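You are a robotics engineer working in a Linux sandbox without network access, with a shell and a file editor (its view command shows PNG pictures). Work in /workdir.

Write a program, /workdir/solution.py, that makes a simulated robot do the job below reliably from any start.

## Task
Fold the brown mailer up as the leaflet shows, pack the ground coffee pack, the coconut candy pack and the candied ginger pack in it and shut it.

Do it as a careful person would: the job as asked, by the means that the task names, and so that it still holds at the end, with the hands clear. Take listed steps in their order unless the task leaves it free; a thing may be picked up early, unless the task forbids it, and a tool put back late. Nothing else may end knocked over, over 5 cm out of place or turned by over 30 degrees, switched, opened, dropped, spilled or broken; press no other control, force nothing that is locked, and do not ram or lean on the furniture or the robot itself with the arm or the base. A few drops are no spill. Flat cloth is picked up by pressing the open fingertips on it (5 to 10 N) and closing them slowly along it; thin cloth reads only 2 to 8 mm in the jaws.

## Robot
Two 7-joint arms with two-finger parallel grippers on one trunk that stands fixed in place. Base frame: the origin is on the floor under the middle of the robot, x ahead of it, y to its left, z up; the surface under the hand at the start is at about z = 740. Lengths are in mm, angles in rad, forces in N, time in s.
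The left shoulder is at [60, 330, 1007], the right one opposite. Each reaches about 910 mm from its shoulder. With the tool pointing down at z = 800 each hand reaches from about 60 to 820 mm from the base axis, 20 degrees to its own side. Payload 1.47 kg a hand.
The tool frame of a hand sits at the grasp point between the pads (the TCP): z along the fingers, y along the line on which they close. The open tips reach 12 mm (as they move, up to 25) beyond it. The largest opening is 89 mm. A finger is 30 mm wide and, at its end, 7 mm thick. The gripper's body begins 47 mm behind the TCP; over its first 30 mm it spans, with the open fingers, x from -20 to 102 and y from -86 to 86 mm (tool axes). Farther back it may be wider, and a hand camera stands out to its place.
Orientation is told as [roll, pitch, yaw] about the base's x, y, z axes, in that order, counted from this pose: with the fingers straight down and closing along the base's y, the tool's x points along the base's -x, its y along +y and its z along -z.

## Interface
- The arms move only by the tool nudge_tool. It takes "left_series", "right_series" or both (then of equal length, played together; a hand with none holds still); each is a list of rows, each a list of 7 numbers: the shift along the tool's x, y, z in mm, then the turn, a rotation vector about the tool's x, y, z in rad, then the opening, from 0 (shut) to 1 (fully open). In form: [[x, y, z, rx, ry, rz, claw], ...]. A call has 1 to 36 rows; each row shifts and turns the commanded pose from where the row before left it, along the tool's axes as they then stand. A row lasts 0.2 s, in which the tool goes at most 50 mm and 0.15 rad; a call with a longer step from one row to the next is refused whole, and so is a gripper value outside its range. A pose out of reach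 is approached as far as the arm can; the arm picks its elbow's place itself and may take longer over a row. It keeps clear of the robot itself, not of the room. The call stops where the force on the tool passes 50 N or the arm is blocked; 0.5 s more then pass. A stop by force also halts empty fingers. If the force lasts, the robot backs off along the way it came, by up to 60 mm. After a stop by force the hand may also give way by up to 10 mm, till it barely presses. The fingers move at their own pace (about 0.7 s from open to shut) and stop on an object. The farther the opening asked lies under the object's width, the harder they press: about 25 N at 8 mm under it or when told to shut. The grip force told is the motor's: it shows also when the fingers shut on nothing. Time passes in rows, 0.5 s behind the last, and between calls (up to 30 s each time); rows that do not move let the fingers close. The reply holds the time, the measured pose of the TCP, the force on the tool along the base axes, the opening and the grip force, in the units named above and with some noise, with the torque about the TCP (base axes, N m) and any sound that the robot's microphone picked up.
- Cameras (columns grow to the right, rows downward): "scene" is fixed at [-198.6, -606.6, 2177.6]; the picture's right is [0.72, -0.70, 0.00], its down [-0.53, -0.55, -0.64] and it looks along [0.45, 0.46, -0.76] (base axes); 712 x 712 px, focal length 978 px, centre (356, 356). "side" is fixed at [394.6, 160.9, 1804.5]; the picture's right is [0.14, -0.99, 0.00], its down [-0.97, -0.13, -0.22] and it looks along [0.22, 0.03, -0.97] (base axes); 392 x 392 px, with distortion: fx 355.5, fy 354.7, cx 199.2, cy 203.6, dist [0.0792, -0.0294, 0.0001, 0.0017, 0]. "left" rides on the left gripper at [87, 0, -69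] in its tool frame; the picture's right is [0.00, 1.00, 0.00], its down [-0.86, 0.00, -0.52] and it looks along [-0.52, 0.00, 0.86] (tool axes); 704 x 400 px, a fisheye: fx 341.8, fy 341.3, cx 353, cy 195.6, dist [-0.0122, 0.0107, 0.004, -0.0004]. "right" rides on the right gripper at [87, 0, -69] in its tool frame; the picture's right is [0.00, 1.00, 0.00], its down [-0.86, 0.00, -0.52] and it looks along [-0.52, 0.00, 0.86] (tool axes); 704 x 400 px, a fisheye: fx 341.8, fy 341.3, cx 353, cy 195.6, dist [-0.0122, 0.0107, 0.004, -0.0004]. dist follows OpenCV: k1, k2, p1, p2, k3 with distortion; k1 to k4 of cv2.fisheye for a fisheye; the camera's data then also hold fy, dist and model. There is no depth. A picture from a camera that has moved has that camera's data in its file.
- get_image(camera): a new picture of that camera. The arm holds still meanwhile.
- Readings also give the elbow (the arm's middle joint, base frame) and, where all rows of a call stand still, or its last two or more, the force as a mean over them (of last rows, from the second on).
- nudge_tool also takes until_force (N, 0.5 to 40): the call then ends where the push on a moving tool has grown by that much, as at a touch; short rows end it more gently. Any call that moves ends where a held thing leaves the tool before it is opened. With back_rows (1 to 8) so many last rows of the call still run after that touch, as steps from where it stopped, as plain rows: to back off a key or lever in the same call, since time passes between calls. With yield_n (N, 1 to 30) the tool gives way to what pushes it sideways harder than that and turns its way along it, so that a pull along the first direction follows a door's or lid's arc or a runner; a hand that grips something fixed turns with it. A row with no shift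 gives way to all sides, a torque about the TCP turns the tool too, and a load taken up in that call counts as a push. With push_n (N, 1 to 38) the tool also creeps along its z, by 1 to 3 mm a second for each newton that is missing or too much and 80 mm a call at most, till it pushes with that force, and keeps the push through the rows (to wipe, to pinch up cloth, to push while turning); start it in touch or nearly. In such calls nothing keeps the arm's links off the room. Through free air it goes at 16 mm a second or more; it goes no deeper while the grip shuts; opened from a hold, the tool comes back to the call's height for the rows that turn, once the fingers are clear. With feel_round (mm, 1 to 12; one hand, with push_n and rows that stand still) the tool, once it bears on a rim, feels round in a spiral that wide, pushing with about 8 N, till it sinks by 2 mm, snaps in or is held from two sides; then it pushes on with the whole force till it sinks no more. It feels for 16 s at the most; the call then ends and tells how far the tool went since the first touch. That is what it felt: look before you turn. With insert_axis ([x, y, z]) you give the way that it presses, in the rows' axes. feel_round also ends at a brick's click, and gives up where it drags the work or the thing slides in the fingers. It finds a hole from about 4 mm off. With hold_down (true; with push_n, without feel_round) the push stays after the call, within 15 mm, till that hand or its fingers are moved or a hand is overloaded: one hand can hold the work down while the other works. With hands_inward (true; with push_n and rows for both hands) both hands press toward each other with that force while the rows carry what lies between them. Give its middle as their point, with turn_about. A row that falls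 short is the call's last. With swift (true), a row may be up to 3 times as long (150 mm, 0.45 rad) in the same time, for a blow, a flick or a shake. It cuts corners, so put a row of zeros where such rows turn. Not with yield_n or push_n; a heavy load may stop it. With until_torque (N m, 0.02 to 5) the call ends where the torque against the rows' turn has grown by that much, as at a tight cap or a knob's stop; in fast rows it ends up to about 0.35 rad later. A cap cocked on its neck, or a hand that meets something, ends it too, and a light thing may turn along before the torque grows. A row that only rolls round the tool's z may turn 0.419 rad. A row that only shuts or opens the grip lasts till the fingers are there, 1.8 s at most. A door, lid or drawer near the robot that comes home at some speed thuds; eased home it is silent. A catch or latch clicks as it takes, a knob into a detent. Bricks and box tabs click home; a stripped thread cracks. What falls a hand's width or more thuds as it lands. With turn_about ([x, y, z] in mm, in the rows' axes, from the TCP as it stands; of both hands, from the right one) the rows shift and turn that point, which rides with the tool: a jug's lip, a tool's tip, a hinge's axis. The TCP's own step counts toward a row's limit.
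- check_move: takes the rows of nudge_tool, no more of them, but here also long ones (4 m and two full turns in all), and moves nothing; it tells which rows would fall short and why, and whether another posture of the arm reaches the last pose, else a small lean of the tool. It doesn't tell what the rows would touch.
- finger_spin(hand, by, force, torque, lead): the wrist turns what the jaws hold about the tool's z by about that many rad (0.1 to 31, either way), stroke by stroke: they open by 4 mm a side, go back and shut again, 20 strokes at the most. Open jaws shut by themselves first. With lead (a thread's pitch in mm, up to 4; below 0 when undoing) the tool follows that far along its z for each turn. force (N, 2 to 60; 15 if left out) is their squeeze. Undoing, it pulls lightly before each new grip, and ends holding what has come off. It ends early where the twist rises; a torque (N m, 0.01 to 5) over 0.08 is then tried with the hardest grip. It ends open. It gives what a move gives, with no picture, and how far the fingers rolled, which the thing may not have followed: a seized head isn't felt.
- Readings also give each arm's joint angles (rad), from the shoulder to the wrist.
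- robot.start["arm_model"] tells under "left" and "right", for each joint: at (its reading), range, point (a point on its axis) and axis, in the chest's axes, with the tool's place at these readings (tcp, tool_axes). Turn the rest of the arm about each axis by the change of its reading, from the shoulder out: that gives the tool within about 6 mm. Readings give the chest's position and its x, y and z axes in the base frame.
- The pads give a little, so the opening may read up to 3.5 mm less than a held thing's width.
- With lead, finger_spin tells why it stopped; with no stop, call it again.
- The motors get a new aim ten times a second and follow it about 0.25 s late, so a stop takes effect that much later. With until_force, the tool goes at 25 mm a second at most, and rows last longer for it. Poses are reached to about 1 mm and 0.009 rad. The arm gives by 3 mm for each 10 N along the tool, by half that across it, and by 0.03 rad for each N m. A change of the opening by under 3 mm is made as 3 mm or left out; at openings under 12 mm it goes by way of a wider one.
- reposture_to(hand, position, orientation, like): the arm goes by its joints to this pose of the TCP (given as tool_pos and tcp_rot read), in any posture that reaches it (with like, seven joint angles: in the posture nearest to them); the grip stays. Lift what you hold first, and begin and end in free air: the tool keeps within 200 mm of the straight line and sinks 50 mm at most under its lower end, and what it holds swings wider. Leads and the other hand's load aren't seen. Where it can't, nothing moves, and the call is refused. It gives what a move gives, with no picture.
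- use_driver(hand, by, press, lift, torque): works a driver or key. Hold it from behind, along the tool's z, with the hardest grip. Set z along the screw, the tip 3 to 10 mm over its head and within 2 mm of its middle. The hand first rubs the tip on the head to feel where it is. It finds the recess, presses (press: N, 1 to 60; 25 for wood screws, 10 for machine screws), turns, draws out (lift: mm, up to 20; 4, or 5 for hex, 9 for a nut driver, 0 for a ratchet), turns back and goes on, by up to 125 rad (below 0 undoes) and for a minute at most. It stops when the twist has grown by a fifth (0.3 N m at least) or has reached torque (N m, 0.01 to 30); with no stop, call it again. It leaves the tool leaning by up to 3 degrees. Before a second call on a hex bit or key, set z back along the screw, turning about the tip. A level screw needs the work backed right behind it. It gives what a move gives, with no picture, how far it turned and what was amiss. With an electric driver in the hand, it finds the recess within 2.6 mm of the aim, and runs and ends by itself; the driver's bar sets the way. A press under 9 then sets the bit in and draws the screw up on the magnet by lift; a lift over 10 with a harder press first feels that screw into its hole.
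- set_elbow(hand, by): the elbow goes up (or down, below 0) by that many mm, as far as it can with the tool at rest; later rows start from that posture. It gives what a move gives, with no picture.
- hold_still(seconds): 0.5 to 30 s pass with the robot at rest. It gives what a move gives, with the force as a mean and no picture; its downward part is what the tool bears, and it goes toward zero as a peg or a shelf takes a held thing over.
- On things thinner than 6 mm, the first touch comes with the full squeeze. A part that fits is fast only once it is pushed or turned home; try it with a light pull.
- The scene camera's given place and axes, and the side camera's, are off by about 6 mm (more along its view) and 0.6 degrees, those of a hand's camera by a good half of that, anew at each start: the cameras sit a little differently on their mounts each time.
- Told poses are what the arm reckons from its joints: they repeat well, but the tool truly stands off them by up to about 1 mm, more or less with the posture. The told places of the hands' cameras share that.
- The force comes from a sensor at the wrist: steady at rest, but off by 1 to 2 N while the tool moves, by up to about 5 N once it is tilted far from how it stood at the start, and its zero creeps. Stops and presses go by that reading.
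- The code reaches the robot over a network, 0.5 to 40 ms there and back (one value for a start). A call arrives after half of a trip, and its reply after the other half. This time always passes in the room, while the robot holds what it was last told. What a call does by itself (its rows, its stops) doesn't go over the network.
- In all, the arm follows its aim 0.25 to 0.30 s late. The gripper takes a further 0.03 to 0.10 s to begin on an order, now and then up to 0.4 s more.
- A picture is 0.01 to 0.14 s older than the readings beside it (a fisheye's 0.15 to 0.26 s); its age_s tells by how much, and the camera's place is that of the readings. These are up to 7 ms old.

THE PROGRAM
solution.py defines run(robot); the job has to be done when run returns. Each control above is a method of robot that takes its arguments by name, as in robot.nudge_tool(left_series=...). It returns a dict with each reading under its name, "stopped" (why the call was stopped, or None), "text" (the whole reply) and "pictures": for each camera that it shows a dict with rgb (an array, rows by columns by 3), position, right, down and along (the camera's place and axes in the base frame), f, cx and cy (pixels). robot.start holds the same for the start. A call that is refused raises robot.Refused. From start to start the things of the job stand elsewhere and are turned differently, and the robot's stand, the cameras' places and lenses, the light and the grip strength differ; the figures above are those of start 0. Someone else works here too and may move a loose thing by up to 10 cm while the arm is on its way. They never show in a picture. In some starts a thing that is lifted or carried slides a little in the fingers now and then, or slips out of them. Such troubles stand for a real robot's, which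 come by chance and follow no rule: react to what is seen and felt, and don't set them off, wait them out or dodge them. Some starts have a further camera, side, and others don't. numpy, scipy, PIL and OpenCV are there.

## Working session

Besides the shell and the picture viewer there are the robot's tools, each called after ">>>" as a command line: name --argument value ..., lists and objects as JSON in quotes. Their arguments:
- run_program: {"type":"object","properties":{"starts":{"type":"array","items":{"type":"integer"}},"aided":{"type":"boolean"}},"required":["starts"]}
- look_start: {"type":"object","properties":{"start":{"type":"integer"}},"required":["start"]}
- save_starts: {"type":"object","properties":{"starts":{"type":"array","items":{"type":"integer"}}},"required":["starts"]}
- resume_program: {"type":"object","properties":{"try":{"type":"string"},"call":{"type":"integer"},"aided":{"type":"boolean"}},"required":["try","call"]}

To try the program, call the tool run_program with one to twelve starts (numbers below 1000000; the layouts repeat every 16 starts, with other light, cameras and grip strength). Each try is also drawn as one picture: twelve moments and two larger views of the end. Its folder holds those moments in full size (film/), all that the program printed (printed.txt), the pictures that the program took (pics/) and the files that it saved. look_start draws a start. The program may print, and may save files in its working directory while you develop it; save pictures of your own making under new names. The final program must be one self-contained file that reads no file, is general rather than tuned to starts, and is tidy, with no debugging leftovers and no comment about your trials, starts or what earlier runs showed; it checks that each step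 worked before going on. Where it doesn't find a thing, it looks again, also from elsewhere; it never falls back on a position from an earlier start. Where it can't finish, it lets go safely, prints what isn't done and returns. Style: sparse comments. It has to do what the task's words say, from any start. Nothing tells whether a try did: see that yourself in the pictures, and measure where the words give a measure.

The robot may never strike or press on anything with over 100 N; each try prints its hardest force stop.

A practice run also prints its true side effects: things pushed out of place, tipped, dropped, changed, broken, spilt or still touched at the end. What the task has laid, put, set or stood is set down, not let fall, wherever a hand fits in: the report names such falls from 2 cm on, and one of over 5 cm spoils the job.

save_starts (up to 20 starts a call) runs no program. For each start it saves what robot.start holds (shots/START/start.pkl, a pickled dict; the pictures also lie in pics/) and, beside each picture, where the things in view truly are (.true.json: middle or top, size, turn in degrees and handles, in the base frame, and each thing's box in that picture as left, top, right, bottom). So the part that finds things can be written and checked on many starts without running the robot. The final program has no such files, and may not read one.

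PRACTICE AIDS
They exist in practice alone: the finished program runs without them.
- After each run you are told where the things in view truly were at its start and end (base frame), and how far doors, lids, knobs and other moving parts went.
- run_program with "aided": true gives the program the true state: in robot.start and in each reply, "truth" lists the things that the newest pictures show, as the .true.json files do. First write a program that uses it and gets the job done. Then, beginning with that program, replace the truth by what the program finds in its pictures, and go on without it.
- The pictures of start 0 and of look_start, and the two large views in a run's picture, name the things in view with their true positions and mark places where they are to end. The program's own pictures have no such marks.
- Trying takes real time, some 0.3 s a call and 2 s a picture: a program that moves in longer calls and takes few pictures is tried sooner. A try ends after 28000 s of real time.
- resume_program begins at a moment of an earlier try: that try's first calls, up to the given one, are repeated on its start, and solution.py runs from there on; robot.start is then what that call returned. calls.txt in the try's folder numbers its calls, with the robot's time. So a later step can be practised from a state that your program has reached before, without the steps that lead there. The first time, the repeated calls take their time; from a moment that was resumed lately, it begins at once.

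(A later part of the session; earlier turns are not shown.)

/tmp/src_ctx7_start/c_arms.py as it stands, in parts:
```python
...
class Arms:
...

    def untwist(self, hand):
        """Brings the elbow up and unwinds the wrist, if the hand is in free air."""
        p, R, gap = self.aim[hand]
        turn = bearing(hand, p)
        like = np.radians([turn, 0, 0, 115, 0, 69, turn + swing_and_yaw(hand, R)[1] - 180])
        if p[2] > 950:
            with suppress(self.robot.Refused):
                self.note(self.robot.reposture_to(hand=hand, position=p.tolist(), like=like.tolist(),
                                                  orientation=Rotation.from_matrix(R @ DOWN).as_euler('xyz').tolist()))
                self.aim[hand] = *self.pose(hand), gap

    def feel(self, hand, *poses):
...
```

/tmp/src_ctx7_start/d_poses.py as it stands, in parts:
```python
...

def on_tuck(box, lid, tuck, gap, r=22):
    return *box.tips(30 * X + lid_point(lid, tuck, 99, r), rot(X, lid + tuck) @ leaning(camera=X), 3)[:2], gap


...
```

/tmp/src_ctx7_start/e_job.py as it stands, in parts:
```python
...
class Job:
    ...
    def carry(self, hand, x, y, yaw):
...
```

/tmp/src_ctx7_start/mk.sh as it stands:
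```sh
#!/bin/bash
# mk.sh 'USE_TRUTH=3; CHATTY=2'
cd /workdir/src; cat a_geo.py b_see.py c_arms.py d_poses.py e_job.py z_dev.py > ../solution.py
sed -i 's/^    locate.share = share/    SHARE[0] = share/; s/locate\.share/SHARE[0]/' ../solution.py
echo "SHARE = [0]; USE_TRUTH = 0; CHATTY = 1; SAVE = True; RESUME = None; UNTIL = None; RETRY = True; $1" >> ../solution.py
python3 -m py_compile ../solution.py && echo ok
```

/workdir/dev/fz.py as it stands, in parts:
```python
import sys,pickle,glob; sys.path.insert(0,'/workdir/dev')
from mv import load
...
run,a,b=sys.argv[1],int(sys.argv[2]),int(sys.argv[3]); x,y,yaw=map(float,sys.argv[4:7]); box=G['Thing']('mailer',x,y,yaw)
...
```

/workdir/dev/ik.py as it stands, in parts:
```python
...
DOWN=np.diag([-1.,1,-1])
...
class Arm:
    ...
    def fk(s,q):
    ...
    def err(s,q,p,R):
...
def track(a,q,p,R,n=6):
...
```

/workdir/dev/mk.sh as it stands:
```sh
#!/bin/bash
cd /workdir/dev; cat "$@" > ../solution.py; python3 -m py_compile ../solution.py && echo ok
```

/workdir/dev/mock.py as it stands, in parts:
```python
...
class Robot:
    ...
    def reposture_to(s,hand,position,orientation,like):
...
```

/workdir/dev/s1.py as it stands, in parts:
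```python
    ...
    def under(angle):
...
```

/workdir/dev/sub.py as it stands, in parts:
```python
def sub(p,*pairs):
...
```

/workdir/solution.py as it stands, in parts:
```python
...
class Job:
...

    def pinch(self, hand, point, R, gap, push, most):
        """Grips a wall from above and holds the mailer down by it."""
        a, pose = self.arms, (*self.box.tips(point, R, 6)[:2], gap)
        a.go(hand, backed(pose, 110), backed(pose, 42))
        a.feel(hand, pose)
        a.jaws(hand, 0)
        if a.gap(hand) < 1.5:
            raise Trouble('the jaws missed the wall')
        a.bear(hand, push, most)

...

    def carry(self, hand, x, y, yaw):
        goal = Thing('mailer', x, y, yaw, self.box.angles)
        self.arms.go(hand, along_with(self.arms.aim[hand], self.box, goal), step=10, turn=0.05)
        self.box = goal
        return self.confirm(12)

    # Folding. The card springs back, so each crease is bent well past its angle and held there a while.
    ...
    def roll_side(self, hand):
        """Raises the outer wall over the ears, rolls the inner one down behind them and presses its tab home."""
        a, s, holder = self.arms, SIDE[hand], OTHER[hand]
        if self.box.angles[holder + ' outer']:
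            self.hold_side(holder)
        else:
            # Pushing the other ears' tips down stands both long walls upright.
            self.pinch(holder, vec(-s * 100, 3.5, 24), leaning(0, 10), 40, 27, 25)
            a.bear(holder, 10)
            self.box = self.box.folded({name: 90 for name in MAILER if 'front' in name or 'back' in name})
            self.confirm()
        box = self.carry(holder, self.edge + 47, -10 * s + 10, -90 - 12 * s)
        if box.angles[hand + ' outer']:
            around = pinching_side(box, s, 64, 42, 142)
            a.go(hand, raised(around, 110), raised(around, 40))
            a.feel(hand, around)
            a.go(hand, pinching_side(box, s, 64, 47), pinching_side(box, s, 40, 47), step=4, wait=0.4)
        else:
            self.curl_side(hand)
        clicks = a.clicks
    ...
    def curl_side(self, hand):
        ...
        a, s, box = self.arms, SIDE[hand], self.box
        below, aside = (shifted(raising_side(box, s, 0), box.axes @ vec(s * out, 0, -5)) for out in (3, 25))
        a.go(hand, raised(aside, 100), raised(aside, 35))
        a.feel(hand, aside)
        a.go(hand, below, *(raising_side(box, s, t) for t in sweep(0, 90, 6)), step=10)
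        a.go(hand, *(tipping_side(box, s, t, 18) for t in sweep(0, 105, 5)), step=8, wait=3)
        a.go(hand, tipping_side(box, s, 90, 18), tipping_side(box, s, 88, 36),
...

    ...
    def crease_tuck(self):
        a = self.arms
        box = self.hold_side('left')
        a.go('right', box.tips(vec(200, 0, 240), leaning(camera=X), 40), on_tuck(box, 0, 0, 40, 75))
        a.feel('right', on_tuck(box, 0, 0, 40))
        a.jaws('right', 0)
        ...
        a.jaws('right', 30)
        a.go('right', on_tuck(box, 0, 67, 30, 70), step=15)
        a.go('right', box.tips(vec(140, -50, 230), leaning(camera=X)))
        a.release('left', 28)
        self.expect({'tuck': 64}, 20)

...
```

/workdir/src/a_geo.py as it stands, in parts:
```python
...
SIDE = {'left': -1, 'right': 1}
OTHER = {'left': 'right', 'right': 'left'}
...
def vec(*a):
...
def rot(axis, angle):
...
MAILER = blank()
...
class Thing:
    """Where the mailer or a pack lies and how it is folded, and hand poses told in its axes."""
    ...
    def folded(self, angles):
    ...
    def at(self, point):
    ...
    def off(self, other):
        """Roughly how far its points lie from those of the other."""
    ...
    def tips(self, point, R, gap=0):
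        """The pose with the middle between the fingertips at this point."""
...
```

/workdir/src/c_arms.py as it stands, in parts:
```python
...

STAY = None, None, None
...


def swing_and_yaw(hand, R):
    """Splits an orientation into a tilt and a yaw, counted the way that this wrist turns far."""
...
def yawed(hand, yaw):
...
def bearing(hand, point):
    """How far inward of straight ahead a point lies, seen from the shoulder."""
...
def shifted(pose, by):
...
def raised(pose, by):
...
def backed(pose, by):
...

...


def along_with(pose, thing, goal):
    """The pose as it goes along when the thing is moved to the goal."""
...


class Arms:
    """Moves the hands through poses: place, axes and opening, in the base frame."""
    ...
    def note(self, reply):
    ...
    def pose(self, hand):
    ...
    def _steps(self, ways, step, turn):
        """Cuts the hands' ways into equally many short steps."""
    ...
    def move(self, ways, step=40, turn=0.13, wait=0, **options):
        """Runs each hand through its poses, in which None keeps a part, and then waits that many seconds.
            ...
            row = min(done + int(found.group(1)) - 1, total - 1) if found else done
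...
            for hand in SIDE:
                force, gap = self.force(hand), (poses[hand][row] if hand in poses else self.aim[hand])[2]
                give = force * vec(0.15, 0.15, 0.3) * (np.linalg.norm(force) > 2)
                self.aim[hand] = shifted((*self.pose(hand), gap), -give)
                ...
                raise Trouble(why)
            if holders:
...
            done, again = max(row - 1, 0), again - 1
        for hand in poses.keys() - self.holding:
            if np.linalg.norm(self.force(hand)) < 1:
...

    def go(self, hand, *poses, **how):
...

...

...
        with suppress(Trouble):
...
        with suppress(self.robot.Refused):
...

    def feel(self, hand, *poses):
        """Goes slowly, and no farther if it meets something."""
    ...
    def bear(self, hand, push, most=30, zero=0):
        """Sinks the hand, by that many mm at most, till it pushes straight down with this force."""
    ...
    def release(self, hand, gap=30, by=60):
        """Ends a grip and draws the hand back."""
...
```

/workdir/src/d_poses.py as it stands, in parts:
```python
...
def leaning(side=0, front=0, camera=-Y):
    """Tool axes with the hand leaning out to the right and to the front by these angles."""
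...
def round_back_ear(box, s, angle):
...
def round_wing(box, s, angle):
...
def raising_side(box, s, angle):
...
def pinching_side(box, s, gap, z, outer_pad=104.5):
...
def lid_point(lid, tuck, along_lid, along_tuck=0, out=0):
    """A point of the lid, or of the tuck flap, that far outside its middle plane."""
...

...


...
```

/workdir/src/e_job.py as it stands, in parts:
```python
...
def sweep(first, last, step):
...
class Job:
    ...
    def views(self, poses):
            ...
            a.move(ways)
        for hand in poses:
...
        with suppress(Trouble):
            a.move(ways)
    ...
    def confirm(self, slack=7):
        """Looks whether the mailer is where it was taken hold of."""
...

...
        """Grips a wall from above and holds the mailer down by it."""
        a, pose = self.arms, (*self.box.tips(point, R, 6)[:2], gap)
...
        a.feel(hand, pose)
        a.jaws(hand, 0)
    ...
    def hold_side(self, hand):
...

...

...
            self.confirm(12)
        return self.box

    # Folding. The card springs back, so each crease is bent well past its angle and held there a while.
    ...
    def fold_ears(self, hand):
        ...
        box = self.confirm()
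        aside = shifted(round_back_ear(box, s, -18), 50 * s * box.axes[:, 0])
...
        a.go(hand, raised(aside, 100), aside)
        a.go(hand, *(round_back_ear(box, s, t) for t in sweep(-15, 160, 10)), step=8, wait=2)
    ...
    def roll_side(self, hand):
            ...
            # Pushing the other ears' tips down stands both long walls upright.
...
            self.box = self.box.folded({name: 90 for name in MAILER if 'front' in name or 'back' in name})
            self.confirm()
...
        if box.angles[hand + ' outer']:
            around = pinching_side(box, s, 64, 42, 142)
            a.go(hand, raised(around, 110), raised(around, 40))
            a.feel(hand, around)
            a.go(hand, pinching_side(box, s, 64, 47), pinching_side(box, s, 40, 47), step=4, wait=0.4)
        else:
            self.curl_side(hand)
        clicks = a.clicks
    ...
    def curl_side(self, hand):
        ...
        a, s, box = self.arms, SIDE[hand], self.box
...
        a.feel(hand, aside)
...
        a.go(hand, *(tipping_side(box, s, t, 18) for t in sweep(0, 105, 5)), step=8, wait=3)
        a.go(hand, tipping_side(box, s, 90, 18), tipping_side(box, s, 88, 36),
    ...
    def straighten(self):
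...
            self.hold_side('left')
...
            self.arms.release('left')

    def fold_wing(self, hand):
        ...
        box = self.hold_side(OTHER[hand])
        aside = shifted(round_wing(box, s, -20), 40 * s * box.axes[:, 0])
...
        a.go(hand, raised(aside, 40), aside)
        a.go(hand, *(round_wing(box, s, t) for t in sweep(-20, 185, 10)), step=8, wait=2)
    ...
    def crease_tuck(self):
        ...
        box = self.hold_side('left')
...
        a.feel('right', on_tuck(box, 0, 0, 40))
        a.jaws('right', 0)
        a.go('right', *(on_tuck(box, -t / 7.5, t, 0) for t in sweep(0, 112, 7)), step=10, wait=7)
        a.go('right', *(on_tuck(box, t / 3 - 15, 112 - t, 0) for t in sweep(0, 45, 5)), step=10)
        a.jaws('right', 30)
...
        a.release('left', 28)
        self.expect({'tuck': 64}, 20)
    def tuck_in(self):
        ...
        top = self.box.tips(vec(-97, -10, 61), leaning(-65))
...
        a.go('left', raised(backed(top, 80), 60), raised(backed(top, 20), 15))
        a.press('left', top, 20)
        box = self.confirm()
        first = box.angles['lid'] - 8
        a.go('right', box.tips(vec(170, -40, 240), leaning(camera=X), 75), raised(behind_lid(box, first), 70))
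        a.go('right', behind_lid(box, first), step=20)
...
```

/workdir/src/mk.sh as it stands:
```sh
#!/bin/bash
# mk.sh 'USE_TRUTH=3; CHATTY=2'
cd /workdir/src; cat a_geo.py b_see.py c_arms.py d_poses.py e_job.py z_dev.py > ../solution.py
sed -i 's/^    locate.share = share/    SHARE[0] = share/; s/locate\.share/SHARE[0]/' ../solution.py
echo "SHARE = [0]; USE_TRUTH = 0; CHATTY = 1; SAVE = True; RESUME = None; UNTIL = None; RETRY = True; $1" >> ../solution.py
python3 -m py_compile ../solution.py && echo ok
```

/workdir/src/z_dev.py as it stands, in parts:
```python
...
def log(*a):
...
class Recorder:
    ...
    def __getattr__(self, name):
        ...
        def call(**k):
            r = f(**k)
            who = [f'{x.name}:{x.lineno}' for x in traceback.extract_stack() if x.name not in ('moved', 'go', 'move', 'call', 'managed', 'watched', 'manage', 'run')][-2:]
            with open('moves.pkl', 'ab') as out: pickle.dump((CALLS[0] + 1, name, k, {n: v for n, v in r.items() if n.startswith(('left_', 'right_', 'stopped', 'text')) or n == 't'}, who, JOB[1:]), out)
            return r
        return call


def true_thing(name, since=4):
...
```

```bash
cd /workdir
diff -rq src /tmp/src_ctx7_start; cat dev/sub.py; python3 - <<'E'
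import sys; sys.path.insert(0,'/workdir/dev')
from sub import sub
sub('c_arms.py',('''            for hand in SIDE:
                force, gap = self.force(hand), (poses[hand][row] if hand in poses else self.aim[hand])[2]
''','''            holders = {hand: [self.aim[hand]] for hand in self.holding - poses.keys()}
            for hand in SIDE:
                force, gap = self.force(hand), (poses[hand][row] if hand in poses else self.aim[hand])[2]
'''),('''            done, again = max(row - 1, 0), again - 1
''','''            if holders:
                self.move(holders)
            done, again = max(row - 1, 0), again - 1
'''),('''    def untwist(self, hand):
        """Brings the elbow up and unwinds the wrist, if the hand is in free air."""
        p, R, gap = self.aim[hand]
        turn = bearing(hand, p)
        like = np.radians([turn, 0, 0, 115, 0, 69, turn + swing_and_yaw(hand, R)[1] - 180])
        if p[2] > 950:
            with suppress(self.robot.Refused):
                self.note(self.robot.reposture_to(hand=hand, position=p.tolist(), like=like.tolist(),
                                                  orientation=Rotation.from_matrix(R @ DOWN).as_euler('xyz').tolist()))
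                self.aim[hand] = *self.pose(hand), gap
''','''    def twisted(self, hand):
        """Whether the joints that turn about their links have drifted far from the elbow-up posture."""
        turn, yaw = bearing(hand, self.pose(hand)[0]), swing_and_yaw(hand, self.pose(hand)[1])[1]
        return max(abs(np.degrees(self.last[hand + '_joint angles'][::2]) - (turn, 0, 0, turn + yaw - 180))) > 55

    def posture(self, hand, joints):
        """Takes up the posture nearest to these joint angles, at a place well clear of the work."""
        place = vec(540, -340 * SIDE[hand], 1010)
        with suppress(Trouble):
            self.go(hand, (place, DOWN, None))
        with suppress(self.robot.Refused):
            self.note(self.robot.reposture_to(hand=hand, position=place.tolist(), orientation=[0, 0, 0],
                                              like=np.radians(joints).tolist()))
            self.aim[hand] = *self.pose(hand), self.aim[hand][2]
'''),('''STAY = None, None, None
''','''STAY = None, None, None
ELBOW_UP = 0, 0, 0, 115, 0, 69, -165
ELBOW_OUT = -60, 45, 75, 110, -35, 75, -145  # keeps the wrist off its stop when the hand leans far to its own side
'''))
sub('e_job.py',('''        for hand in poses:
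            a.untwist(hand)
''','''        for hand in poses:
            if a.aim[hand][0][2] > 950 and a.twisted(hand):
                a.posture(hand, ELBOW_UP)
'''),('''        aside = shifted(round_back_ear(box, s, -18), 50 * s * box.axes[:, 0])
''','''        aside = shifted(round_back_ear(box, s, -18), 50 * s * box.axes[:, 0])
        a.posture(hand, ELBOW_OUT)
'''),('''        aside = shifted(round_wing(box, s, -20), 40 * s * box.axes[:, 0])
''','''        aside = shifted(round_wing(box, s, -20), 40 * s * box.axes[:, 0])
        a.posture(hand, ELBOW_OUT)
'''),('''        a.go('left', raised(backed(top, 80), 60), raised(backed(top, 20), 15))
''','''        a.posture('left', ELBOW_OUT)
        a.go('left', raised(backed(top, 80), 60), raised(backed(top, 20), 15))
'''),('''        a.go('right', box.tips(vec(200, 0, 240), leaning(camera=X), 40), on_tuck(box, 0, 0, 40, 75))
''','''        a.posture('right', ELBOW_OUT)
        a.go('right', shifted(on_tuck(box, 0, 0, 40, 90), 100 * box.axes[:, 0]), on_tuck(box, 0, 0, 40, 80))
'''),('''        a.go('right', on_tuck(box, 0, 67, 30, 70), step=15)
        a.go('right', box.tips(vec(140, -50, 230), leaning(camera=X)))
''','''        a.go('right', on_tuck(box, 0, 67, 30, 75), step=15)
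        a.go('right', box.tips(vec(140, -50, 230), leaning()))
'''),('''            self.pinch(holder, vec(-s * 100, 3.5, 24), leaning(0, 10), 40, 27, 25)
            a.bear(holder, 10)
            self.box = self.box.folded({name: 90 for name in MAILER if 'front' in name or 'back' in name})
            self.confirm()
        box = self.carry(holder, self.edge + 47, -10 * s + 10, -90 - 12 * s)
        if box.angles[hand + ' outer']:
            around = pinching_side(box, s, 64, 42, 142)
            a.go(hand, raised(around, 110), raised(around, 40))
            a.feel(hand, around)
            a.go(hand, pinching_side(box, s, 64, 47), pinching_side(box, s, 40, 47), step=4, wait=0.4)
        else:
''','''            ears = vec(-s * 100, 3.5, 24), leaning(0, 10), 40
            self.pinch(holder, *ears, 15, 14)
            a.release(holder, 30, 30)
            self.pinch(holder, *ears, 15, 11, 30)
            a.go(holder, raised(a.pose(holder) + (None,), 0.5), step=2, wait=0.4)
            self.box = self.box.folded({name: 90 for name in MAILER if 'front' in name or 'back' in name})
            self.confirm()
        box = self.centre(holder)
        a.posture(hand, ELBOW_OUT)
        if box.angles[hand + ' outer']:
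            around = pinching_side(box, s, 64, 42, 142)
            a.go(hand, raised(around, 110), raised(around, 40))
            a.feel(hand, around)
            a.go(hand, pinching_side(box, s, 64, 47), pinching_side(box, s, 40, 47), step=4, wait=0.4)
        else:
'''),('''        below, aside = (shifted(raising_side(box, s, 0), box.axes @ vec(s * out, 0, -5)) for out in (3, 25))
        a.go(hand, raised(aside, 100), raised(aside, 35))
        a.feel(hand, aside)
        a.go(hand, below, *(raising_side(box, s, t) for t in sweep(0, 90, 6)), step=10)
''','''        level, below = a.aim[OTHER[hand]], raising_side(box, s, 18)
        aside = shifted(below, 30 * s * box.axes[:, 0])
        a.go(hand, raised(aside, 100), raised(aside, 25))
        a.feel(hand, aside)
        # The holder tips the mailer up to let the finger under.
        a.go(OTHER[hand], swung(level, box.at(-103 * s * X), box.axes[:, 1], -9 * s), turn=0.02, wait=0.4)
        a.go(hand, below, step=8)
        a.go(OTHER[hand], level, turn=0.02)
        a.go(hand, *(raising_side(box, s, t) for t in sweep(18, 90, 6)), step=10)
'''),('''    def pinch(self, hand, point, R, gap, push, most):
''','''    def pinch(self, hand, point, R, gap, push, most, above=110):
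'''),('''        a.go(hand, backed(pose, 110), backed(pose, 42))
''','''        a.go(hand, backed(pose, above), backed(pose, min(above, 42)))
'''),('''    def carry(self, hand, x, y, yaw):
        goal = Thing('mailer', x, y, yaw, self.box.angles)
        self.arms.go(hand, along_with(self.arms.aim[hand], self.box, goal), step=10, turn=0.05)
        self.box = goal
        return self.confirm(12)
''','''    def place(self):
        """The mailer where both hands work on it best."""
        return Thing('mailer', max(self.edge + 68, 470), 0, -90, self.box.angles)

    def centre(self, hand):
        """Slides the mailer to its place with the hand that holds it."""
        if self.box.off(self.place()) > 20:
            self.arms.go(hand, along_with(self.arms.aim[hand], self.box, self.place()), step=10, turn=0.05)
            self.box = self.place()
            self.confirm(12)
        return self.box
'''),('''        self.hold_side('left')
        self.carry('left', max(self.edge + 75, 470), 0, -90)
        self.arms.release('left')
''','''        if self.box.off(self.place()) > 30:
            self.hold_side('left')
            self.centre('left')
            self.arms.release('left')
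'''))
sub('c_arms.py',('''def along_with(''','''def swung(pose, point, axis, angle):
    turn = rot(axis, angle)
    return point + turn @ (pose[0] - point), turn @ pose[1], pose[2]


def along_with('''))
sub('d_poses.py',('''def on_tuck(box, lid, tuck, gap, r=22):
    return *box.tips(30 * X + lid_point(lid, tuck, 99, r), rot(X, lid + tuck) @ leaning(camera=X), 3)[:2], gap
''','''def on_tuck(box, lid, tuck, gap, r=26):
    return *box.tips(lid_point(lid, tuck, 99, r), rot(X, lid + tuck) @ leaning(45, camera=-X), 3)[:2], gap
'''))
E
python3 dev/mock.py 229 300 380 430 480 531
```

```text
def sub(p,*pairs):
    p='/workdir/src/'+p; s=open(p).read()
    for a,b in pairs:
        assert s.count(a)==1,(p,a,s.count(a))
        s=s.replace(a,b)
    open(p,'w').write(s)
#### edge 229.0 y 0
  crease the back wall   l J7:0
  fold the back wall     l J4:11
  fold the left ears     l J4:5 J7:6 swing [(260, 971)]
  fold the right ears    l J3:0 J7:10 swing [(41, 1007)]
  fold the right ears    r J4:5 J7:4 swing [(107, 904)]
  fold the left side     l J7:0
  fold the left side     r J3:8 J7:0 fast 46 in posture
  fold the right side    l J7:0
  fold the right side    r J7:0
  put the coffee pack in l J1:10 J7:0
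  put the coffee pack in r J7:0
  put the coconut pack i l J7:0
  put the coconut pack i r J1:10 J7:0
  put the ginger pack in l J7:0
  put the ginger pack in r J3:9 J7:0 fast 51 in posture
  fold the left wing     l J7:0
  fold the left wing     r J7:0
  fold the right wing    l J7:0
  fold the right wing    r J7:0
  crease the tuck flap   l J7:0
  crease the tuck flap   r J7:0 fast 49 in posture
  shut the lid           l J7:0
  shut the lid           r J3:0 J7:0
#### edge 300.0 y 0
  crease the back wall   l J7:0 fast 47 in hold_down
  fold the left ears     l J7:2 fast 104 in fold_ears swing [(176, 956)]
  fold the right ears    l J3:0 J7:10
  fold the right ears    r J7:2 fast 104 in fold_ears swing [(93, 918)]
  fold the left side     l J7:0
  fold the left side     r J7:0
  fold the right side    l J7:0
  fold the right side    r J7:0
  put the coffee pack in l J7:0 fast 46 in posture
  put the coffee pack in r J7:0
  put the coconut pack i l J7:0
  put the coconut pack i r J7:0 fast 46 in posture
  put the ginger pack in l J7:0
  put the ginger pack in r J3:7 J7:0 fast 54 in posture
  fold the left wing     l J7:0
  fold the left wing     r J7:0
  fold the right wing    l J7:0
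  fold the right wing    r J7:0
  crease the tuck flap   l J7:0
  crease the tuck flap   r J7:0 fast 49 in posture
  shut the lid           l J7:0
  shut the lid           r J3:0 J7:0
#### edge 380.0 y 0
  crease the back wall   l J7:0 swing [(327, 1009)]
  crease the back wall   r J7:8 swing [(133, 1004)]
  fold the front wall    l J3:9 J7:0
  fold the front wall    r J3:0 J7:0
  fold the back wall     l J7:8
  fold the back wall     r J7:0
  fold the left ears     l J7:0
  fold the left ears     r J3:0 J7:6
  fold the right ears    l J3:0 J7:6
  fold the right ears    r J7:0
  fold the left side     l J7:0
  fold the left side     r J7:0
  fold the right side    l J7:0
  fold the right side    r J7:0
  put the coffee pack in l J3:9 J7:0 fast 54 in posture
  put the coffee pack in r J7:0
  put the coconut pack i l J7:0
  put the coconut pack i r J3:9 J7:0 fast 54 in posture
  put the ginger pack in l J7:0
  put the ginger pack in r J3:12 J7:0 fast 47 in posture
  fold the left wing     l J7:0
  fold the left wing     r J7:0
  fold the right wing    l J7:0
  fold the right wing    r J7:0
  crease the tuck flap   l J7:0
  crease the tuck flap   r J7:0 fast 49 in posture
  shut the lid           l J7:0
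  shut the lid           r J3:0 J7:0
#### edge 430.0 y 0
  set up the cameras     r J7:0 fast 44 in posture
  crease the back wall   l J7:0
  crease the back wall   r J7:8
  fold the front wall    r J7:11
  fold the back wall     r J7:10
  fold the left ears     l J7:0 fast 52 in posture swing [(122, 890)]
  fold the left ears     r J7:9
  fold the right ears    l J3:7 J7:0
  fold the right ears    r J7:0 fast 52 in posture swing [(122, 890)]
  fold the left side     l J7:0
  fold the left side     r J7:0
  fold the right side    l J3:10 J7:0
  fold the right side    r J7:0
  put the coffee pack in l J3:11 J7:0 fast 52 in posture
  put the coffee pack in r J7:0
  put the coconut pack i l J7:0
  put the coconut pack i r J3:11 J7:0 fast 52 in posture
  put the ginger pack in l J7:0
  put the ginger pack in r J7:0
  fold the left wing     l J7:0
  fold the left wing     r J7:0
  fold the right wing    l J7:0
  fold the right wing    r J7:0
  crease the tuck flap   l J7:0
  crease the tuck flap   r J7:0
  shut the lid           l J7:0
  shut the lid           r J3:0 J7:0 fast 49 in posture
#### edge 480.0 y 0
  set up the cameras     l J7:0
  set up the cameras     r J7:0
  crease the back wall   l J7:0 fast 106 in posture
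  crease the back wall   r J7:0 fast 106 in posture
  fold the front wall    l J7:0
  fold the front wall    r J7:0
  fold the back wall     l J7:6
  fold the back wall     r J7:0
  fold the left ears     l J7:0
  fold the left ears     r J7:0
  fold the right ears    l J7:0
  fold the right ears    r J7:0
  fold the left side     l J7:0
  fold the left side     r J3:10 J7:0 fast 47 in posture
  fold the right side    l J3:9 J7:0
  fold the right side    r J7:0
  put the coffee pack in l J7:0 fast 49 in posture
  put the coffee pack in r J7:0
  put the coconut pack i l J7:0
  put the coconut pack i r J7:0 fast 49 in posture
  TROUBLE put the ginger pack in the ginger pack lies out of reach
  fold the left wing     l J7:0
  fold the left wing     r J7:0
  fold the right wing    l J7:0
  fold the right wing    r J7:0
  crease the tuck flap   l J7:0
  crease the tuck flap   r J7:0
  shut the lid           l J7:0
  shut the lid           r J7:0 fast 45 in posture
#### edge 531.0 y 0
  set up the cameras     l J7:0
  set up the cameras     r J7:0
  crease the back wall   l J7:0
  crease the back wall   r J7:0
  fold the front wall    r J7:0
  fold the left ears     l J7:0 fast 105 in posture swing [(122, 890)]
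  fold the left ears     r J7:2
  fold the right ears    l J7:0
  fold the right ears    r J7:0
  fold the left side     l J7:0
  fold the left side     r J3:7 J7:0
  fold the right side    l J3:10 J7:0
  fold the right side    r J7:0
  put the coffee pack in l J3:9 J7:0 fast 44 in posture
  put the coffee pack in r J7:0
  put the coconut pack i l J7:0
  put the coconut pack i r J3:9 J7:0 fast 45 in posture
  TROUBLE put the ginger pack in the ginger pack lies out of reach
  fold the left wing     l J7:0
  fold the left wing     r J7:0
  fold the right wing    l J7:0
  fold the right wing    r J7:0
  crease the tuck flap   l J7:0
  crease the tuck flap   r J7:0
  shut the lid           l J7:0
  shut the lid           r J7:0
```

```bash
cd /workdir; python3 - <<'E'
import sys; sys.path.insert(0,'/workdir/dev')
from sub import sub
sub('c_arms.py',('''        place = vec(540, -340 * SIDE[hand], 1010)
        with suppress(Trouble):
            self.go(hand, (place, DOWN, None))
''','''        place = vec(540, -340 * SIDE[hand], 1010)
        with suppress(Trouble):
            self.go(hand, (place, yawed(hand, 60), None))
'''),('''orientation=[0, 0, 0],
                                              like=np.radians(joints).tolist()))''','''like=np.radians(joints).tolist(),
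                                              orientation=[0, 0, -SIDE[hand] * np.pi / 3]))'''),('69, -165','69, -120'),('75, -145','75, -90'))
E
python3 dev/mock.py 229 300 380 430 480 531
```

```text
#### edge 229.0 y 0
  crease the back wall   l J7:0
  fold the back wall     l J4:11
  fold the left ears     l swing [(172, 958), (94, 918)]
  fold the right ears    r swing [(126, 886), (94, 918)]
  fold the left side     l swing [(82, 929), (101, 911)]
  fold the left side     r J7:10
  fold the right side    r swing [(68, 943), (100, 912)]
  put the coffee pack in l J7:9
  put the coconut pack i r J7:11
  put the ginger pack in r J7:6
  fold the left wing     l swing [(71, 940), (78, 932)]
  fold the left wing     r J7:8
  fold the right wing    r swing [(61, 950), (78, 932)]
  crease the tuck flap   r J6:1 swing [(86, 925), (532, 1009)]
  shut the lid           l swing [(76, 935), (77, 934)]
  shut the lid           r J7:0 swing [(189, 848)]
#### edge 300.0 y 0
  crease the back wall   l J7:0 fast 47 in hold_down
  fold the left ears     l swing [(81, 930), (81, 930)]
  fold the right ears    r swing [(130, 882), (81, 930)]
  fold the left side     l swing [(84, 927), (101, 911)]
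  fold the right side    r swing [(74, 937), (100, 912)]
  put the coffee pack in l J7:8
  put the coconut pack i l J7:11
  put the coconut pack i r J7:10
  put the ginger pack in l J7:11
  put the ginger pack in r J7:3
  fold the left wing     l swing [(67, 944), (78, 932)]
  fold the left wing     r J7:5
  fold the right wing    r J7:9 swing [(52, 958), (78, 932)]
  crease the tuck flap   r J6:1 swing [(86, 925), (532, 1009)]
  shut the lid           l swing [(76, 935), (77, 934)]
  shut the lid           r J7:0 swing [(189, 848)]
#### edge 380.0 y 0
  crease the back wall   l J7:0 swing [(171, 1009)]
  fold the left ears     l swing [(84, 927), (79, 932)]
  fold the right ears    r swing [(83, 928), (79, 932)]
  fold the left side     l swing [(84, 927), (101, 911)]
  fold the right side    r swing [(82, 929), (100, 912)]
  put the coffee pack in l J7:7
  put the coconut pack i l J7:10
  put the coconut pack i r J7:9
  put the ginger pack in l J7:10
  put the ginger pack in r J7:1
  fold the left wing     l swing [(64, 947), (78, 932)]
  fold the left wing     r J7:4
  fold the right wing    r J7:8 swing [(47, 963), (78, 932)]
  crease the tuck flap   r J6:1 swing [(86, 925), (532, 1009)]
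  shut the lid           l swing [(76, 935), (77, 934)]
  shut the lid           r J7:0 swing [(189, 848)]
#### edge 430.0 y 0
  crease the back wall   l J7:0
  crease the back wall   r fast 41 in reach_under_front swing [(131, 886)]
  fold the front wall    r swing [(110, 903)]
  fold the left ears     l swing [(119, 892), (82, 929)]
  fold the right ears    r swing [(78, 933), (82, 929)]
  fold the left side     l swing [(79, 932), (98, 914)]
  fold the right side    r swing [(84, 927), (98, 914)]
  put the coffee pack in l J7:9
  put the coconut pack i l J7:9
  put the coconut pack i r J7:10
  put the ginger pack in l J7:10
  put the ginger pack in r J7:3
  fold the left wing     l swing [(63, 948), (80, 930)]
  fold the left wing     r J7:4
  fold the right wing    r J7:8 swing [(48, 963), (80, 930)]
  crease the tuck flap   r J6:2 swing [(86, 925), (528, 1009)]
  shut the lid           l swing [(75, 936), (79, 931)]
  shut the lid           r J7:5
#### edge 480.0 y 0
  fold the left ears     l J7:12 swing [(113, 899), (82, 929)]
  fold the right ears    r J7:12 swing [(87, 924), (82, 929)]
  fold the left side     l swing [(80, 931), (92, 919)]
  fold the right side    r swing [(84, 927), (92, 920)]
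  put the coffee pack in l J7:12
  put the coconut pack i l J7:12
  TROUBLE put the ginger pack in the ginger pack lies out of reach
  fold the left wing     l swing [(66, 945), (84, 927)]
  fold the left wing     r J7:11
  fold the right wing    r swing [(64, 947), (84, 927)]
  crease the tuck flap   r swing [(86, 925), (104, 908)]
  shut the lid           l swing [(77, 934), (84, 926)]
#### edge 531.0 y 0
  fold the left ears     l J7:8 swing [(105, 907), (79, 932)]
  fold the right ears    r J7:8 swing [(95, 916), (79, 932)]
  fold the left side     l swing [(81, 930), (86, 925)]
  fold the right side    r swing [(85, 926), (86, 925)]
  TROUBLE put the ginger pack in the ginger pack lies out of reach
  fold the left wing     l swing [(71, 940), (85, 926)]
  fold the right wing    r swing [(71, 940), (85, 926)]
  crease the tuck flap   r swing [(86, 925), (88, 923)]
  shut the lid           l J7:11 swing [(79, 932), (87, 924)]
```

```bash
cd /workdir; for o in "-65, 20, 75, 112, -15, 70, -105" "-65, 32, 75, 112, -25, 72, -98"; do echo "=== $o"; sed -i "s/^ELBOW_OUT = .*#/ELBOW_OUT = $o  #/" src/c_arms.py; STEP="left ears|left side|left wing|tuck|lid" python3 dev/mock.py 229 300 380 430 531 | grep -v TROUBLE; done; STEP=tuck V=right N=4 python3 dev/mock.py 380
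```

```text
=== -65, 20, 75, 112, -15, 70, -105
#### edge 229.0 y 0
  fold the left ears     l J4:5 J7:0 fast 49 in fold_ears swing [(194, 1009)]
  fold the left side     l J7:4
  fold the left side     r J7:10
  fold the left wing     l J7:7
  crease the tuck flap   r J3:0
  shut the lid           l J7:0
  shut the lid           r J7:0 swing [(189, 848)]
#### edge 300.0 y 0
  fold the left ears     l J7:0 fast 104 in fold_ears swing [(102, 1002)]
  fold the left side     l J7:4
  fold the left wing     l J7:7
  crease the tuck flap   r J3:0
  shut the lid           l J7:0
  shut the lid           r J7:0 swing [(189, 848)]
#### edge 380.0 y 0
  fold the left ears     l J7:0
  fold the left side     l J7:4
  fold the left wing     r J7:9
  crease the tuck flap   r J3:0
  shut the lid           l J7:0
  shut the lid           r J7:0 swing [(189, 848)]
#### edge 430.0 y 0
  fold the left ears     l J7:0
  fold the left side     l J7:4
  fold the left wing     r J7:9
  shut the lid           l J7:0
  shut the lid           r J7:5
#### edge 531.0 y 0
  fold the left ears     l J7:0
  fold the left side     l J7:10
  crease the tuck flap   r swing [(44, 965)]
  shut the lid           l J7:0 swing [(43, 966)]
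=== -65, 32, 75, 112, -25, 72, -98
#### edge 229.0 y 0
  fold the left ears     l J4:5 J7:10 swing [(183, 984)]
  fold the left side     l swing [(52, 957), (53, 956)]
  fold the left side     r J7:10
  fold the left wing     l swing [(45, 965)]
  fold the left wing     r J7:8
  crease the tuck flap   r J6:11 swing [(54, 955)]
  shut the lid           l J7:5 swing [(48, 961)]
  shut the lid           r J7:0 swing [(189, 848)]
#### edge 300.0 y 0
  fold the left ears     l J7:2 fast 104 in fold_ears swing [(85, 966)]
  fold the left side     l swing [(53, 956), (53, 956)]
  fold the left wing     l swing [(42, 967)]
  fold the left wing     r J7:5
  crease the tuck flap   r J6:11 swing [(54, 955)]
  shut the lid           l J7:5 swing [(48, 961)]
  shut the lid           r J7:0 swing [(189, 848)]
#### edge 380.0 y 0
  fold the left ears     l J7:0 swing [(53, 956)]
  fold the left side     l J7:0 swing [(53, 956)]
  fold the left side     r J7:0
  fold the left wing     r J7:4
  crease the tuck flap   r J6:11 swing [(54, 955)]
  shut the lid           l J7:5 swing [(48, 961)]
  shut the lid           r J7:0 swing [(189, 848)]
#### edge 430.0 y 0
  fold the left ears     l J7:7 swing [(77, 932), (45, 964)]
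  fold the left side     l swing [(50, 960), (51, 958)]
  fold the left wing     l swing [(41, 968)]
  fold the left wing     r J7:4
  crease the tuck flap   r swing [(54, 955)]
  shut the lid           l J7:5 swing [(48, 962)]
  shut the lid           r J7:5
#### edge 531.0 y 0
  fold the left ears     l J7:4 swing [(67, 943), (42, 968)]
  fold the left side     l swing [(52, 958)]
  fold the left wing     l swing [(45, 964), (58, 951)]
  crease the tuck flap   r swing [(55, 955), (62, 947)]
  shut the lid           l J7:4 swing [(50, 959), (56, 954)]
#### edge 380.0 y 0
  crease the tuck flap   r J6:11 swing [(54, 955)]
      posture [  14  -22    8  136    3   66 -153] [ 393 -189  983] [  -1 -337 1298] 0
      posture [   5  -12    4  125    1   67 -138] [ 466 -264  997] [  49 -327 1305] 0
      posture [  -1    1    0  109    0   70 -121] [ 540 -340 1010] [ 115 -331 1300] 0
      crease_tuck [-83  26  97 115  -4  63 -90] [ 531 -229 1005] [ 126 -446 1273] 0
      crease_tuck [-75  35  95 123  12  46 -81] [ 522 -117 1001] [ 153 -473 1251] 0
      crease_tuck [-53  33  84 120  13  36 -76] [522 -17 982] [ 200 -429 1251] 0
      crease_tuck [-49  35  80 123  12  31 -78] [522 -17 946] [ 215 -431 1241] 0
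      crease_tuck [-55  35  86 136   9   8 -87] [513 -17 935] [ 203 -440 1244] 0
      crease_tuck [-48  38  80 148   2 -25 -99] [504 -17 925] [ 224 -436 1232] 0
      crease_tuck [ -30   49   61  150  -10  -59 -116] [500 -17 909] [ 289 -411 1179] 0
      crease_tuck [ -18   65   46  140  -30  -81 -133] [503 -17 890] [ 340 -380 1096] 0
      crease_tuck [ -18   65   46  141  -29  -81 -133] [499 -17 891] [ 339 -381 1099] 0
      crease_tuck [ -24   56   55  149  -16  -71 -125] [488 -17 903] [ 315 -397 1145] 0
      crease_tuck [ -30   48   64  155   -7  -63 -117] [471 -17 915] [ 285 -406 1187] 0
      crease_tuck [ -39   33   76  162    1  -56 -113] [436 -27 935] [ 225 -398 1245] 0
      crease_tuck [-111   22  145  160    8   -6 -121] [430 -65 954] [  63 -407 1295] 0
      crease_tuck [-126   24  157  145   -5   35 -128] [ 425 -102  974] [  33 -402 1295] 0
      crease_tuck [-123   15  154  126   -7   67 -146] [ 420 -140  994] [  64 -366 1303] 0
      views [-125   26  156  138  -11   67 -143] [ 373 -170  980] [  28 -412 1292] 0
      posture [-133   18  149  128  -10   68 -133] [ 447 -246  993] [  48 -382 1300] 0
      posture [-139    4  141  114   -2   69 -124] [ 521 -321 1007] [  98 -340 1302] 0
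      views [   3   -9    3  122    0   68 -134] [ 484 -283 1000] [  64 -327 1305] 0
      views [  11  -20    7  134    3   66 -150] [ 410 -208  987] [   8 -334 1300] 0
```

```bash
cd /workdir; cat > /tmp/t.py <<'E'
import sys; sys.path.insert(0,'/workdir/dev')
from mock import *
a=ik.Arm('right'); h='right'
hub=(vec(540,-340,1010),yawed(h,60),0)
def way(box,side,cam,u0,back):
    R0=leaning(side,camera=cam)
    on=lambda lid,tuck,r=26: box.tips(u0*X+lid_point(lid,tuck,99,r),rot(X,lid+tuck)@R0,3)
    P=[shifted(on(0,0,90),100*box.axes[:,0]),on(0,0,80),on(0,0)]+[on(-t*back/112,t) for t in sweep(0,112,7)]+[on(-back+(back+8)*t/45,112-t) for t in sweep(0,45,5)]+[on(0,67,75),box.tips(vec(140,-50,230),leaning(20,0,cam)),hub]
    A=Arms.__new__(Arms); A.aim={h:hub}
    return A._steps({h:P},40,0.13)[h]
def run(W,like,show=False):
    q=ik.track(a,np.radians(like),*hub[:2],40); Q=[q]; err=0
    for P in W:
        q=ik.track(a,q,*P[:2],10); Q.append(q); e=a.err(q,*P[:2])[0]; err=max(err,np.linalg.norm(e[:3])*1000+100*np.linalg.norm(e[3:]))
    Q=np.array(Q); m=np.degrees(np.minimum(Q-a.lim[:,0],a.lim[:,1]-Q).min(0))
    if show:
        for q in Q[::5]: print(np.degrees(q).round().astype(int),a.fk(q)[3][3].round(),a.fk(q)[3][4].round())
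    return f'E{err:.0f}' if err>2 else ''.join(str(i+1) for i in range(7) if m[i]<12)+f'/{np.degrees(np.abs(np.diff(Q,axis=0)).max()):.0f}'
LK=[(0,0,0,115,0,69,-120),(-65,20,75,112,-15,70,-105),(-65,32,75,112,-25,72,-98),(-60,45,75,110,-35,75,-90),(-55,58,72,108,-45,80,-82)]
if __name__=='__main__':
  for side,cam,u0,back in ((0,X,30,30),(0,X,30,45),(45,-X,0,15),(45,-X,0,28),(45,-X,0,40),(35,-X,0,35)):
    for x in (450,500,600):
        W=way(Thing('mailer',x,0,-90),side,cam,u0,back)
        print(side,cam[0],back,x,' '.join(f'{run(W,k):8s}' for k in LK))
E
python3 /tmp/t.py
```

```text
0 1.0 30 450 7/76     2/8      7/15     7/15     /13     
0 1.0 30 500 137/40   137/84   137/84   137/85   137/87  
0 1.0 30 600 7/15     7/46     7/46     7/47     7/52    
0 1.0 45 450 137/69   /9       7/15     /14      /12     
0 1.0 45 500 137/36   137/75   137/75   137/75   137/75  
0 1.0 45 600 7/14     7/34     7/35     7/38     7/43    
45 -1.0 15 450 E166     E351     36/18    6/32     56/28   
45 -1.0 15 500 E171     /18      /16      6/25     56/31   
45 -1.0 15 600 E177     /12      /12      /16      /31     
45 -1.0 28 450 E86      E351     3/19     /32      56/28   
45 -1.0 28 500 E83      /17      /16      /25      56/31   
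45 -1.0 28 600 E78      /12      /12      /16      /31     
45 -1.0 40 450 E22      E351     3/19     /33      56/27   
45 -1.0 40 500 E15      /17      /16      /25      56/31   
45 -1.0 40 600 E3       /12      /12      /16      /30     
35 -1.0 35 450 E34      E34      36/36    56/36    56/43   
35 -1.0 35 500 E28      56/38    56/38    56/41    56/43   
35 -1.0 35 600 E16      /35      /44      56/57    56/46   
```

```bash
cd /workdir; sed -i "s/^ELBOW_OUT = .*#/ELBOW_OUT = -61, 42, 75, 110, -33, 75, -92  #/" src/c_arms.py; python3 - <<'E'
import sys; sys.path.insert(0,'/workdir/dev')
from sub import sub
sub('e_job.py',('max(self.edge + 68, 470)','max(self.edge + 68, 495)'),
('''        a.go('right', *(on_tuck(box, -t / 7.5, t, 0) for t in sweep(0, 112, 7)), step=10, wait=7)
        a.go('right', *(on_tuck(box, t / 3 - 15, 112 - t, 0) for t in sweep(0, 45, 5)), step=10)
''','''        a.go('right', *(on_tuck(box, -t / 5.1, t, 0) for t in sweep(0, 112, 7)), step=10, wait=7)
        a.go('right', *(on_tuck(box, t / 2 - 22, 112 - t, 0) for t in sweep(0, 45, 5)), step=10)
'''),("a.go('right', box.tips(vec(140, -50, 230), leaning()))","a.go('right', box.tips(vec(140, -50, 230), leaning(20, camera=-X)))"),
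('''        first = box.angles['lid'] - 8
''','''        first = box.angles['lid'] - 12
        a.posture('right', ELBOW_OUT)
'''))
sub('z_dev.py',('''            r = f(**k)
''','''            try:
                r = f(**k)
            except self._robot.Refused as e:
                log('REFUSED', name, str(e)[:200])
                raise
            if name == 'reposture_to': log('  reposture', k['hand'], np.degrees(r[k['hand'] + '_joint angles']).round(), 't', r['t'])
'''))
E
python3 dev/mock.py 229 300 380 430 480 531 | grep -v TROUBLE | sed 's/ swing.*//' | awk 'NF>0 && (/J[0-9]|ERR|fast|###/)'; ls runs/051_start4/state*; ls runs/051_start1/state*
```

```text
#### edge 229.0 y 0
  crease the back wall   l J7:0
  fold the back wall     l J4:11
  fold the left side     r J7:10
  put the coffee pack in l J7:11
  put the coconut pack i l J7:12
  put the coconut pack i r J7:11
  put the ginger pack in l J7:12
  put the ginger pack in r J7:7
  fold the left wing     r J7:6
  fold the right wing    r J7:10
#### edge 300.0 y 0
  crease the back wall   l J7:0 fast 47 in hold_down
  fold the left ears     l J7:2 fast 104 in fold_ears
  fold the right ears    r J7:2 fast 104 in fold_ears
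  fold the left side     r J7:12
  put the coffee pack in l J7:10
  put the coconut pack i l J7:11
  put the coconut pack i r J7:11
  put the ginger pack in l J7:11
  put the ginger pack in r J7:4
  fold the left wing     r J7:5
  fold the right wing    r J7:9
#### edge 380.0 y 0
  crease the back wall   l J7:0
  put the coffee pack in l J7:10
  put the coconut pack i l J7:10
  put the coconut pack i r J7:11
  put the ginger pack in l J7:10
  put the ginger pack in r J7:3
  fold the left wing     r J7:4
  fold the right wing    r J7:8
#### edge 430.0 y 0
  crease the back wall   l J7:0
  crease the back wall   r fast 41 in reach_under_front
  put the coffee pack in l J7:9
  put the coconut pack i l J7:9
  put the coconut pack i r J7:10
  put the ginger pack in l J7:10
  put the ginger pack in r J7:3
  fold the left wing     r J7:4
  fold the right wing    r J7:8
#### edge 480.0 y 0
  fold the left ears     l J7:10
  fold the right ears    r J7:10
  put the coffee pack in l J7:12
  put the coconut pack i l J7:12
  fold the left wing     r J7:11
  shut the lid           l J7:12
#### edge 531.0 y 0
  fold the left ears     l J7:7
  fold the right ears    r J7:7
  shut the lid           l J7:10
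runs/051_start4/state0002.pkl
runs/051_start4/state0020.pkl
runs/051_start4/state0033.pkl
runs/051_start4/state0046.pkl
runs/051_start4/state0059.pkl
runs/051_start4/state0116.pkl
runs/051_start4/state0140.pkl
runs/051_start4/state0192.pkl
runs/051_start4/state0226.pkl
runs/051_start4/state0254.pkl
runs/051_start4/state0280.pkl
runs/051_start4/state0308.pkl
runs/051_start1/state0002.pkl
runs/051_start1/state0020.pkl
runs/051_start1/state0033.pkl
runs/051_start1/state0046.pkl
runs/051_start1/state0073.pkl
runs/051_start1/state0097.pkl
runs/051_start1/state0146.pkl
runs/051_start1/state0252.pkl
runs/051_start1/state0278.pkl
runs/051_start1/state0308.pkl
runs/051_start1/state0337.pkl
```

```bash
cd /workdir; src/mk.sh "USE_TRUTH=8; CHATTY=2; RETRY=False; RESUME='/workdir/runs/051_start4/state0308.pkl'; UNTIL='put the coffee pack in'"; sed -n '300,312p' runs/051_start4/calls.txt | cut -c1-150
```

```text
ok
300 511.5 s nudge_tool
301 513.4 s nudge_tool
302 521.2 s nudge_tool
303 521.9 s nudge_tool
304 522.8 s reposture_to
305 524.7 s reposture_to
306 525.5 s nudge_tool
307 525.5 s get_image
308 525.5 s get_image
309 528.0 s nudge_tool
310 530.3 s nudge_tool
311 532.0 s nudge_tool
312 533.4 s nudge_tool
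```

>>> resume_program --try "051_start4" --call 308 --aided true

```text
start 4: the program ran to its end; ended at 624 s after 88 calls; force stops 0; side effects: sh box right front ear is still touched; sh box right back ear is still touched; picture: runs/052_start4/film.png
truly, at the start (base frame, mm): brown mailer middle [544.0, 13.0, 741.0], turned -63.0 degrees; ground coffee pack middle [581.0, 308.0, 751.0], turned 102.0 degrees; brown mailer inside top [548.0, 14.0, 743.0], turned -63.0 degrees; coconut candy pack middle [591.0, -294.0, 751.0], turned -63.0 degrees; candied ginger pack middle [718.0, -229.0, 751.0], turned -77.0 degrees; brown mailer left inner wall middle [460.0, 182.0, 741.0], turned to 0.0 degrees (shut 90.0, open 0.0); brown mailer left wall top middle [473.0, 156.0, 741.0], turned to 0.0 degrees (shut 90.0, open 0.0); brown mailer left outer wall middle [486.0, 129.0, 741.0], turned to -0.0 degrees (shut 90.0, open 0.0); brown mailer left back ear middle [558.0, 156.0, 741.0], turned to 0.0 degrees (shut 90.0, open 0.0); brown mailer left front ear middle [421.0, 88.0, 741.0], turned to -0.0 degrees (shut 90.0, open 0.0); brown mailer right front ear middle [530.0, -131.0, 741.0], turned to -0.0 degrees (shut 90.0, open 0.0); brown mailer left lid wing middle [633.0, 181.0, 741.0], turned to 0.0 degrees (shut 90.0, open 0.0); brown mailer right inner wall middle [629.0, -156.0, 741.0], turned to 0.0 degrees (shut 90.0, open 0.0); brown mailer right wall top middle [616.0, -130.0, 741.0], turned to 0.0 degrees (shut 90.0, open 0.0); brown mailer right outer wall middle [602.0, -104.0, 741.0], turned to -0.0 degrees (shut 90.0, open 0.0); brown mailer front wall middle [475.0, -22.0, 741.0], turned to 0.0 degrees (shut 90.0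, open 0.0)
truly, at the end (base frame, mm): brown mailer middle [495.0, 2.0, 742.0], turned -90.0 degrees; ground coffee pack middle [497.0, 420.0, 751.0], turned 102.0 degrees; brown mailer inside top [499.0, 2.0, 744.0], turned -90.0 degrees; coconut candy pack middle [494.0, -422.0, 751.0], turned -63.0 degrees; candied ginger pack middle [600.0, -421.0, 751.0], turned -78.0 degrees; brown mailer right front ear middle [463.0, -98.0, 770.0], turned to 89.3 degrees (shut 90.0, open 0.0); brown mailer right back ear middle [532.0, -98.0, 773.0], turned to 89.3 degrees (shut 90.0, open 0.0); brown mailer right outer wall middle [496.0, -128.0, 743.0], turned to 0.9 degrees (shut 90.0, open 0.0); brown mailer left inner wall middle [495.0, 113.0, 800.0], turned to 72.7 degrees (shut 90.0, open 0.0); brown mailer right wall top middle [496.0, -158.0, 744.0], turned to 1.1 degrees (shut 90.0, open 0.0); brown mailer left wall top middle [495.0, 137.0, 788.0], turned to 35.3 degrees (shut 90.0, open 0.0); brown mailer left lid wing middle [574.0, 114.0, 842.0], turned to 0.1 degrees (shut 90.0, open 0.0); brown mailer left front ear middle [463.0, 103.0, 770.0], turned to 87.7 degrees (shut 90.0, open 0.0); brown mailer left back ear middle [532.0, 103.0, 772.0], turned to 86.9 degrees (shut 90.0, open 0.0); brown mailer right lid wing middle [573.0, -109.0, 843.0], turned to 1.3 degrees (shut 90.0, open 0.0); brown mailer left outer wall middle [495.0, 121.0, 763.0], turned to 53.2 degrees (shut 90.0, open 0.0)
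truly, parts that move: brown mailer left inner wall turns from 90 (shut) to 0 (open) degrees: 0 at the start, 0 to 123.6 on the way, 72.7 at the end; brown mailer left wall top turns from 90 (shut) to 0 (open) degrees: 0 at the start, -0.2 to 71.3 on the way, 35.3 at the end; brown mailer left outer wall turns from 90 (shut) to 0 (open) degrees: -0 at the start, -0.2 to 93.2 on the way, 53.2 at the end; brown mailer left back ear turns from 90 (shut) to 0 (open) degrees: 0 at the start, -6.4 to 154.7 on the way, 86.9 at the end; brown mailer left front ear turns from 90 (shut) to 0 (open) degrees: -0 at the start, -9.8 to 158.1 on the way, 87.7 at the end; brown mailer right front ear turns from 90 (shut) to 0 (open) degrees: -0 at the start, -9.8 to 160 on the way, 89.3 at the end; brown mailer left lid wing turns from 90 (shut) to 0 (open) degrees: 0 at the start, 0 to 0.1 on the way, 0.1 at the end; brown mailer right inner wall turns from 90 (shut) to 0 (open) degrees: 0 at the start, 0 to 0.7 on the way, 0.7 at the end
```

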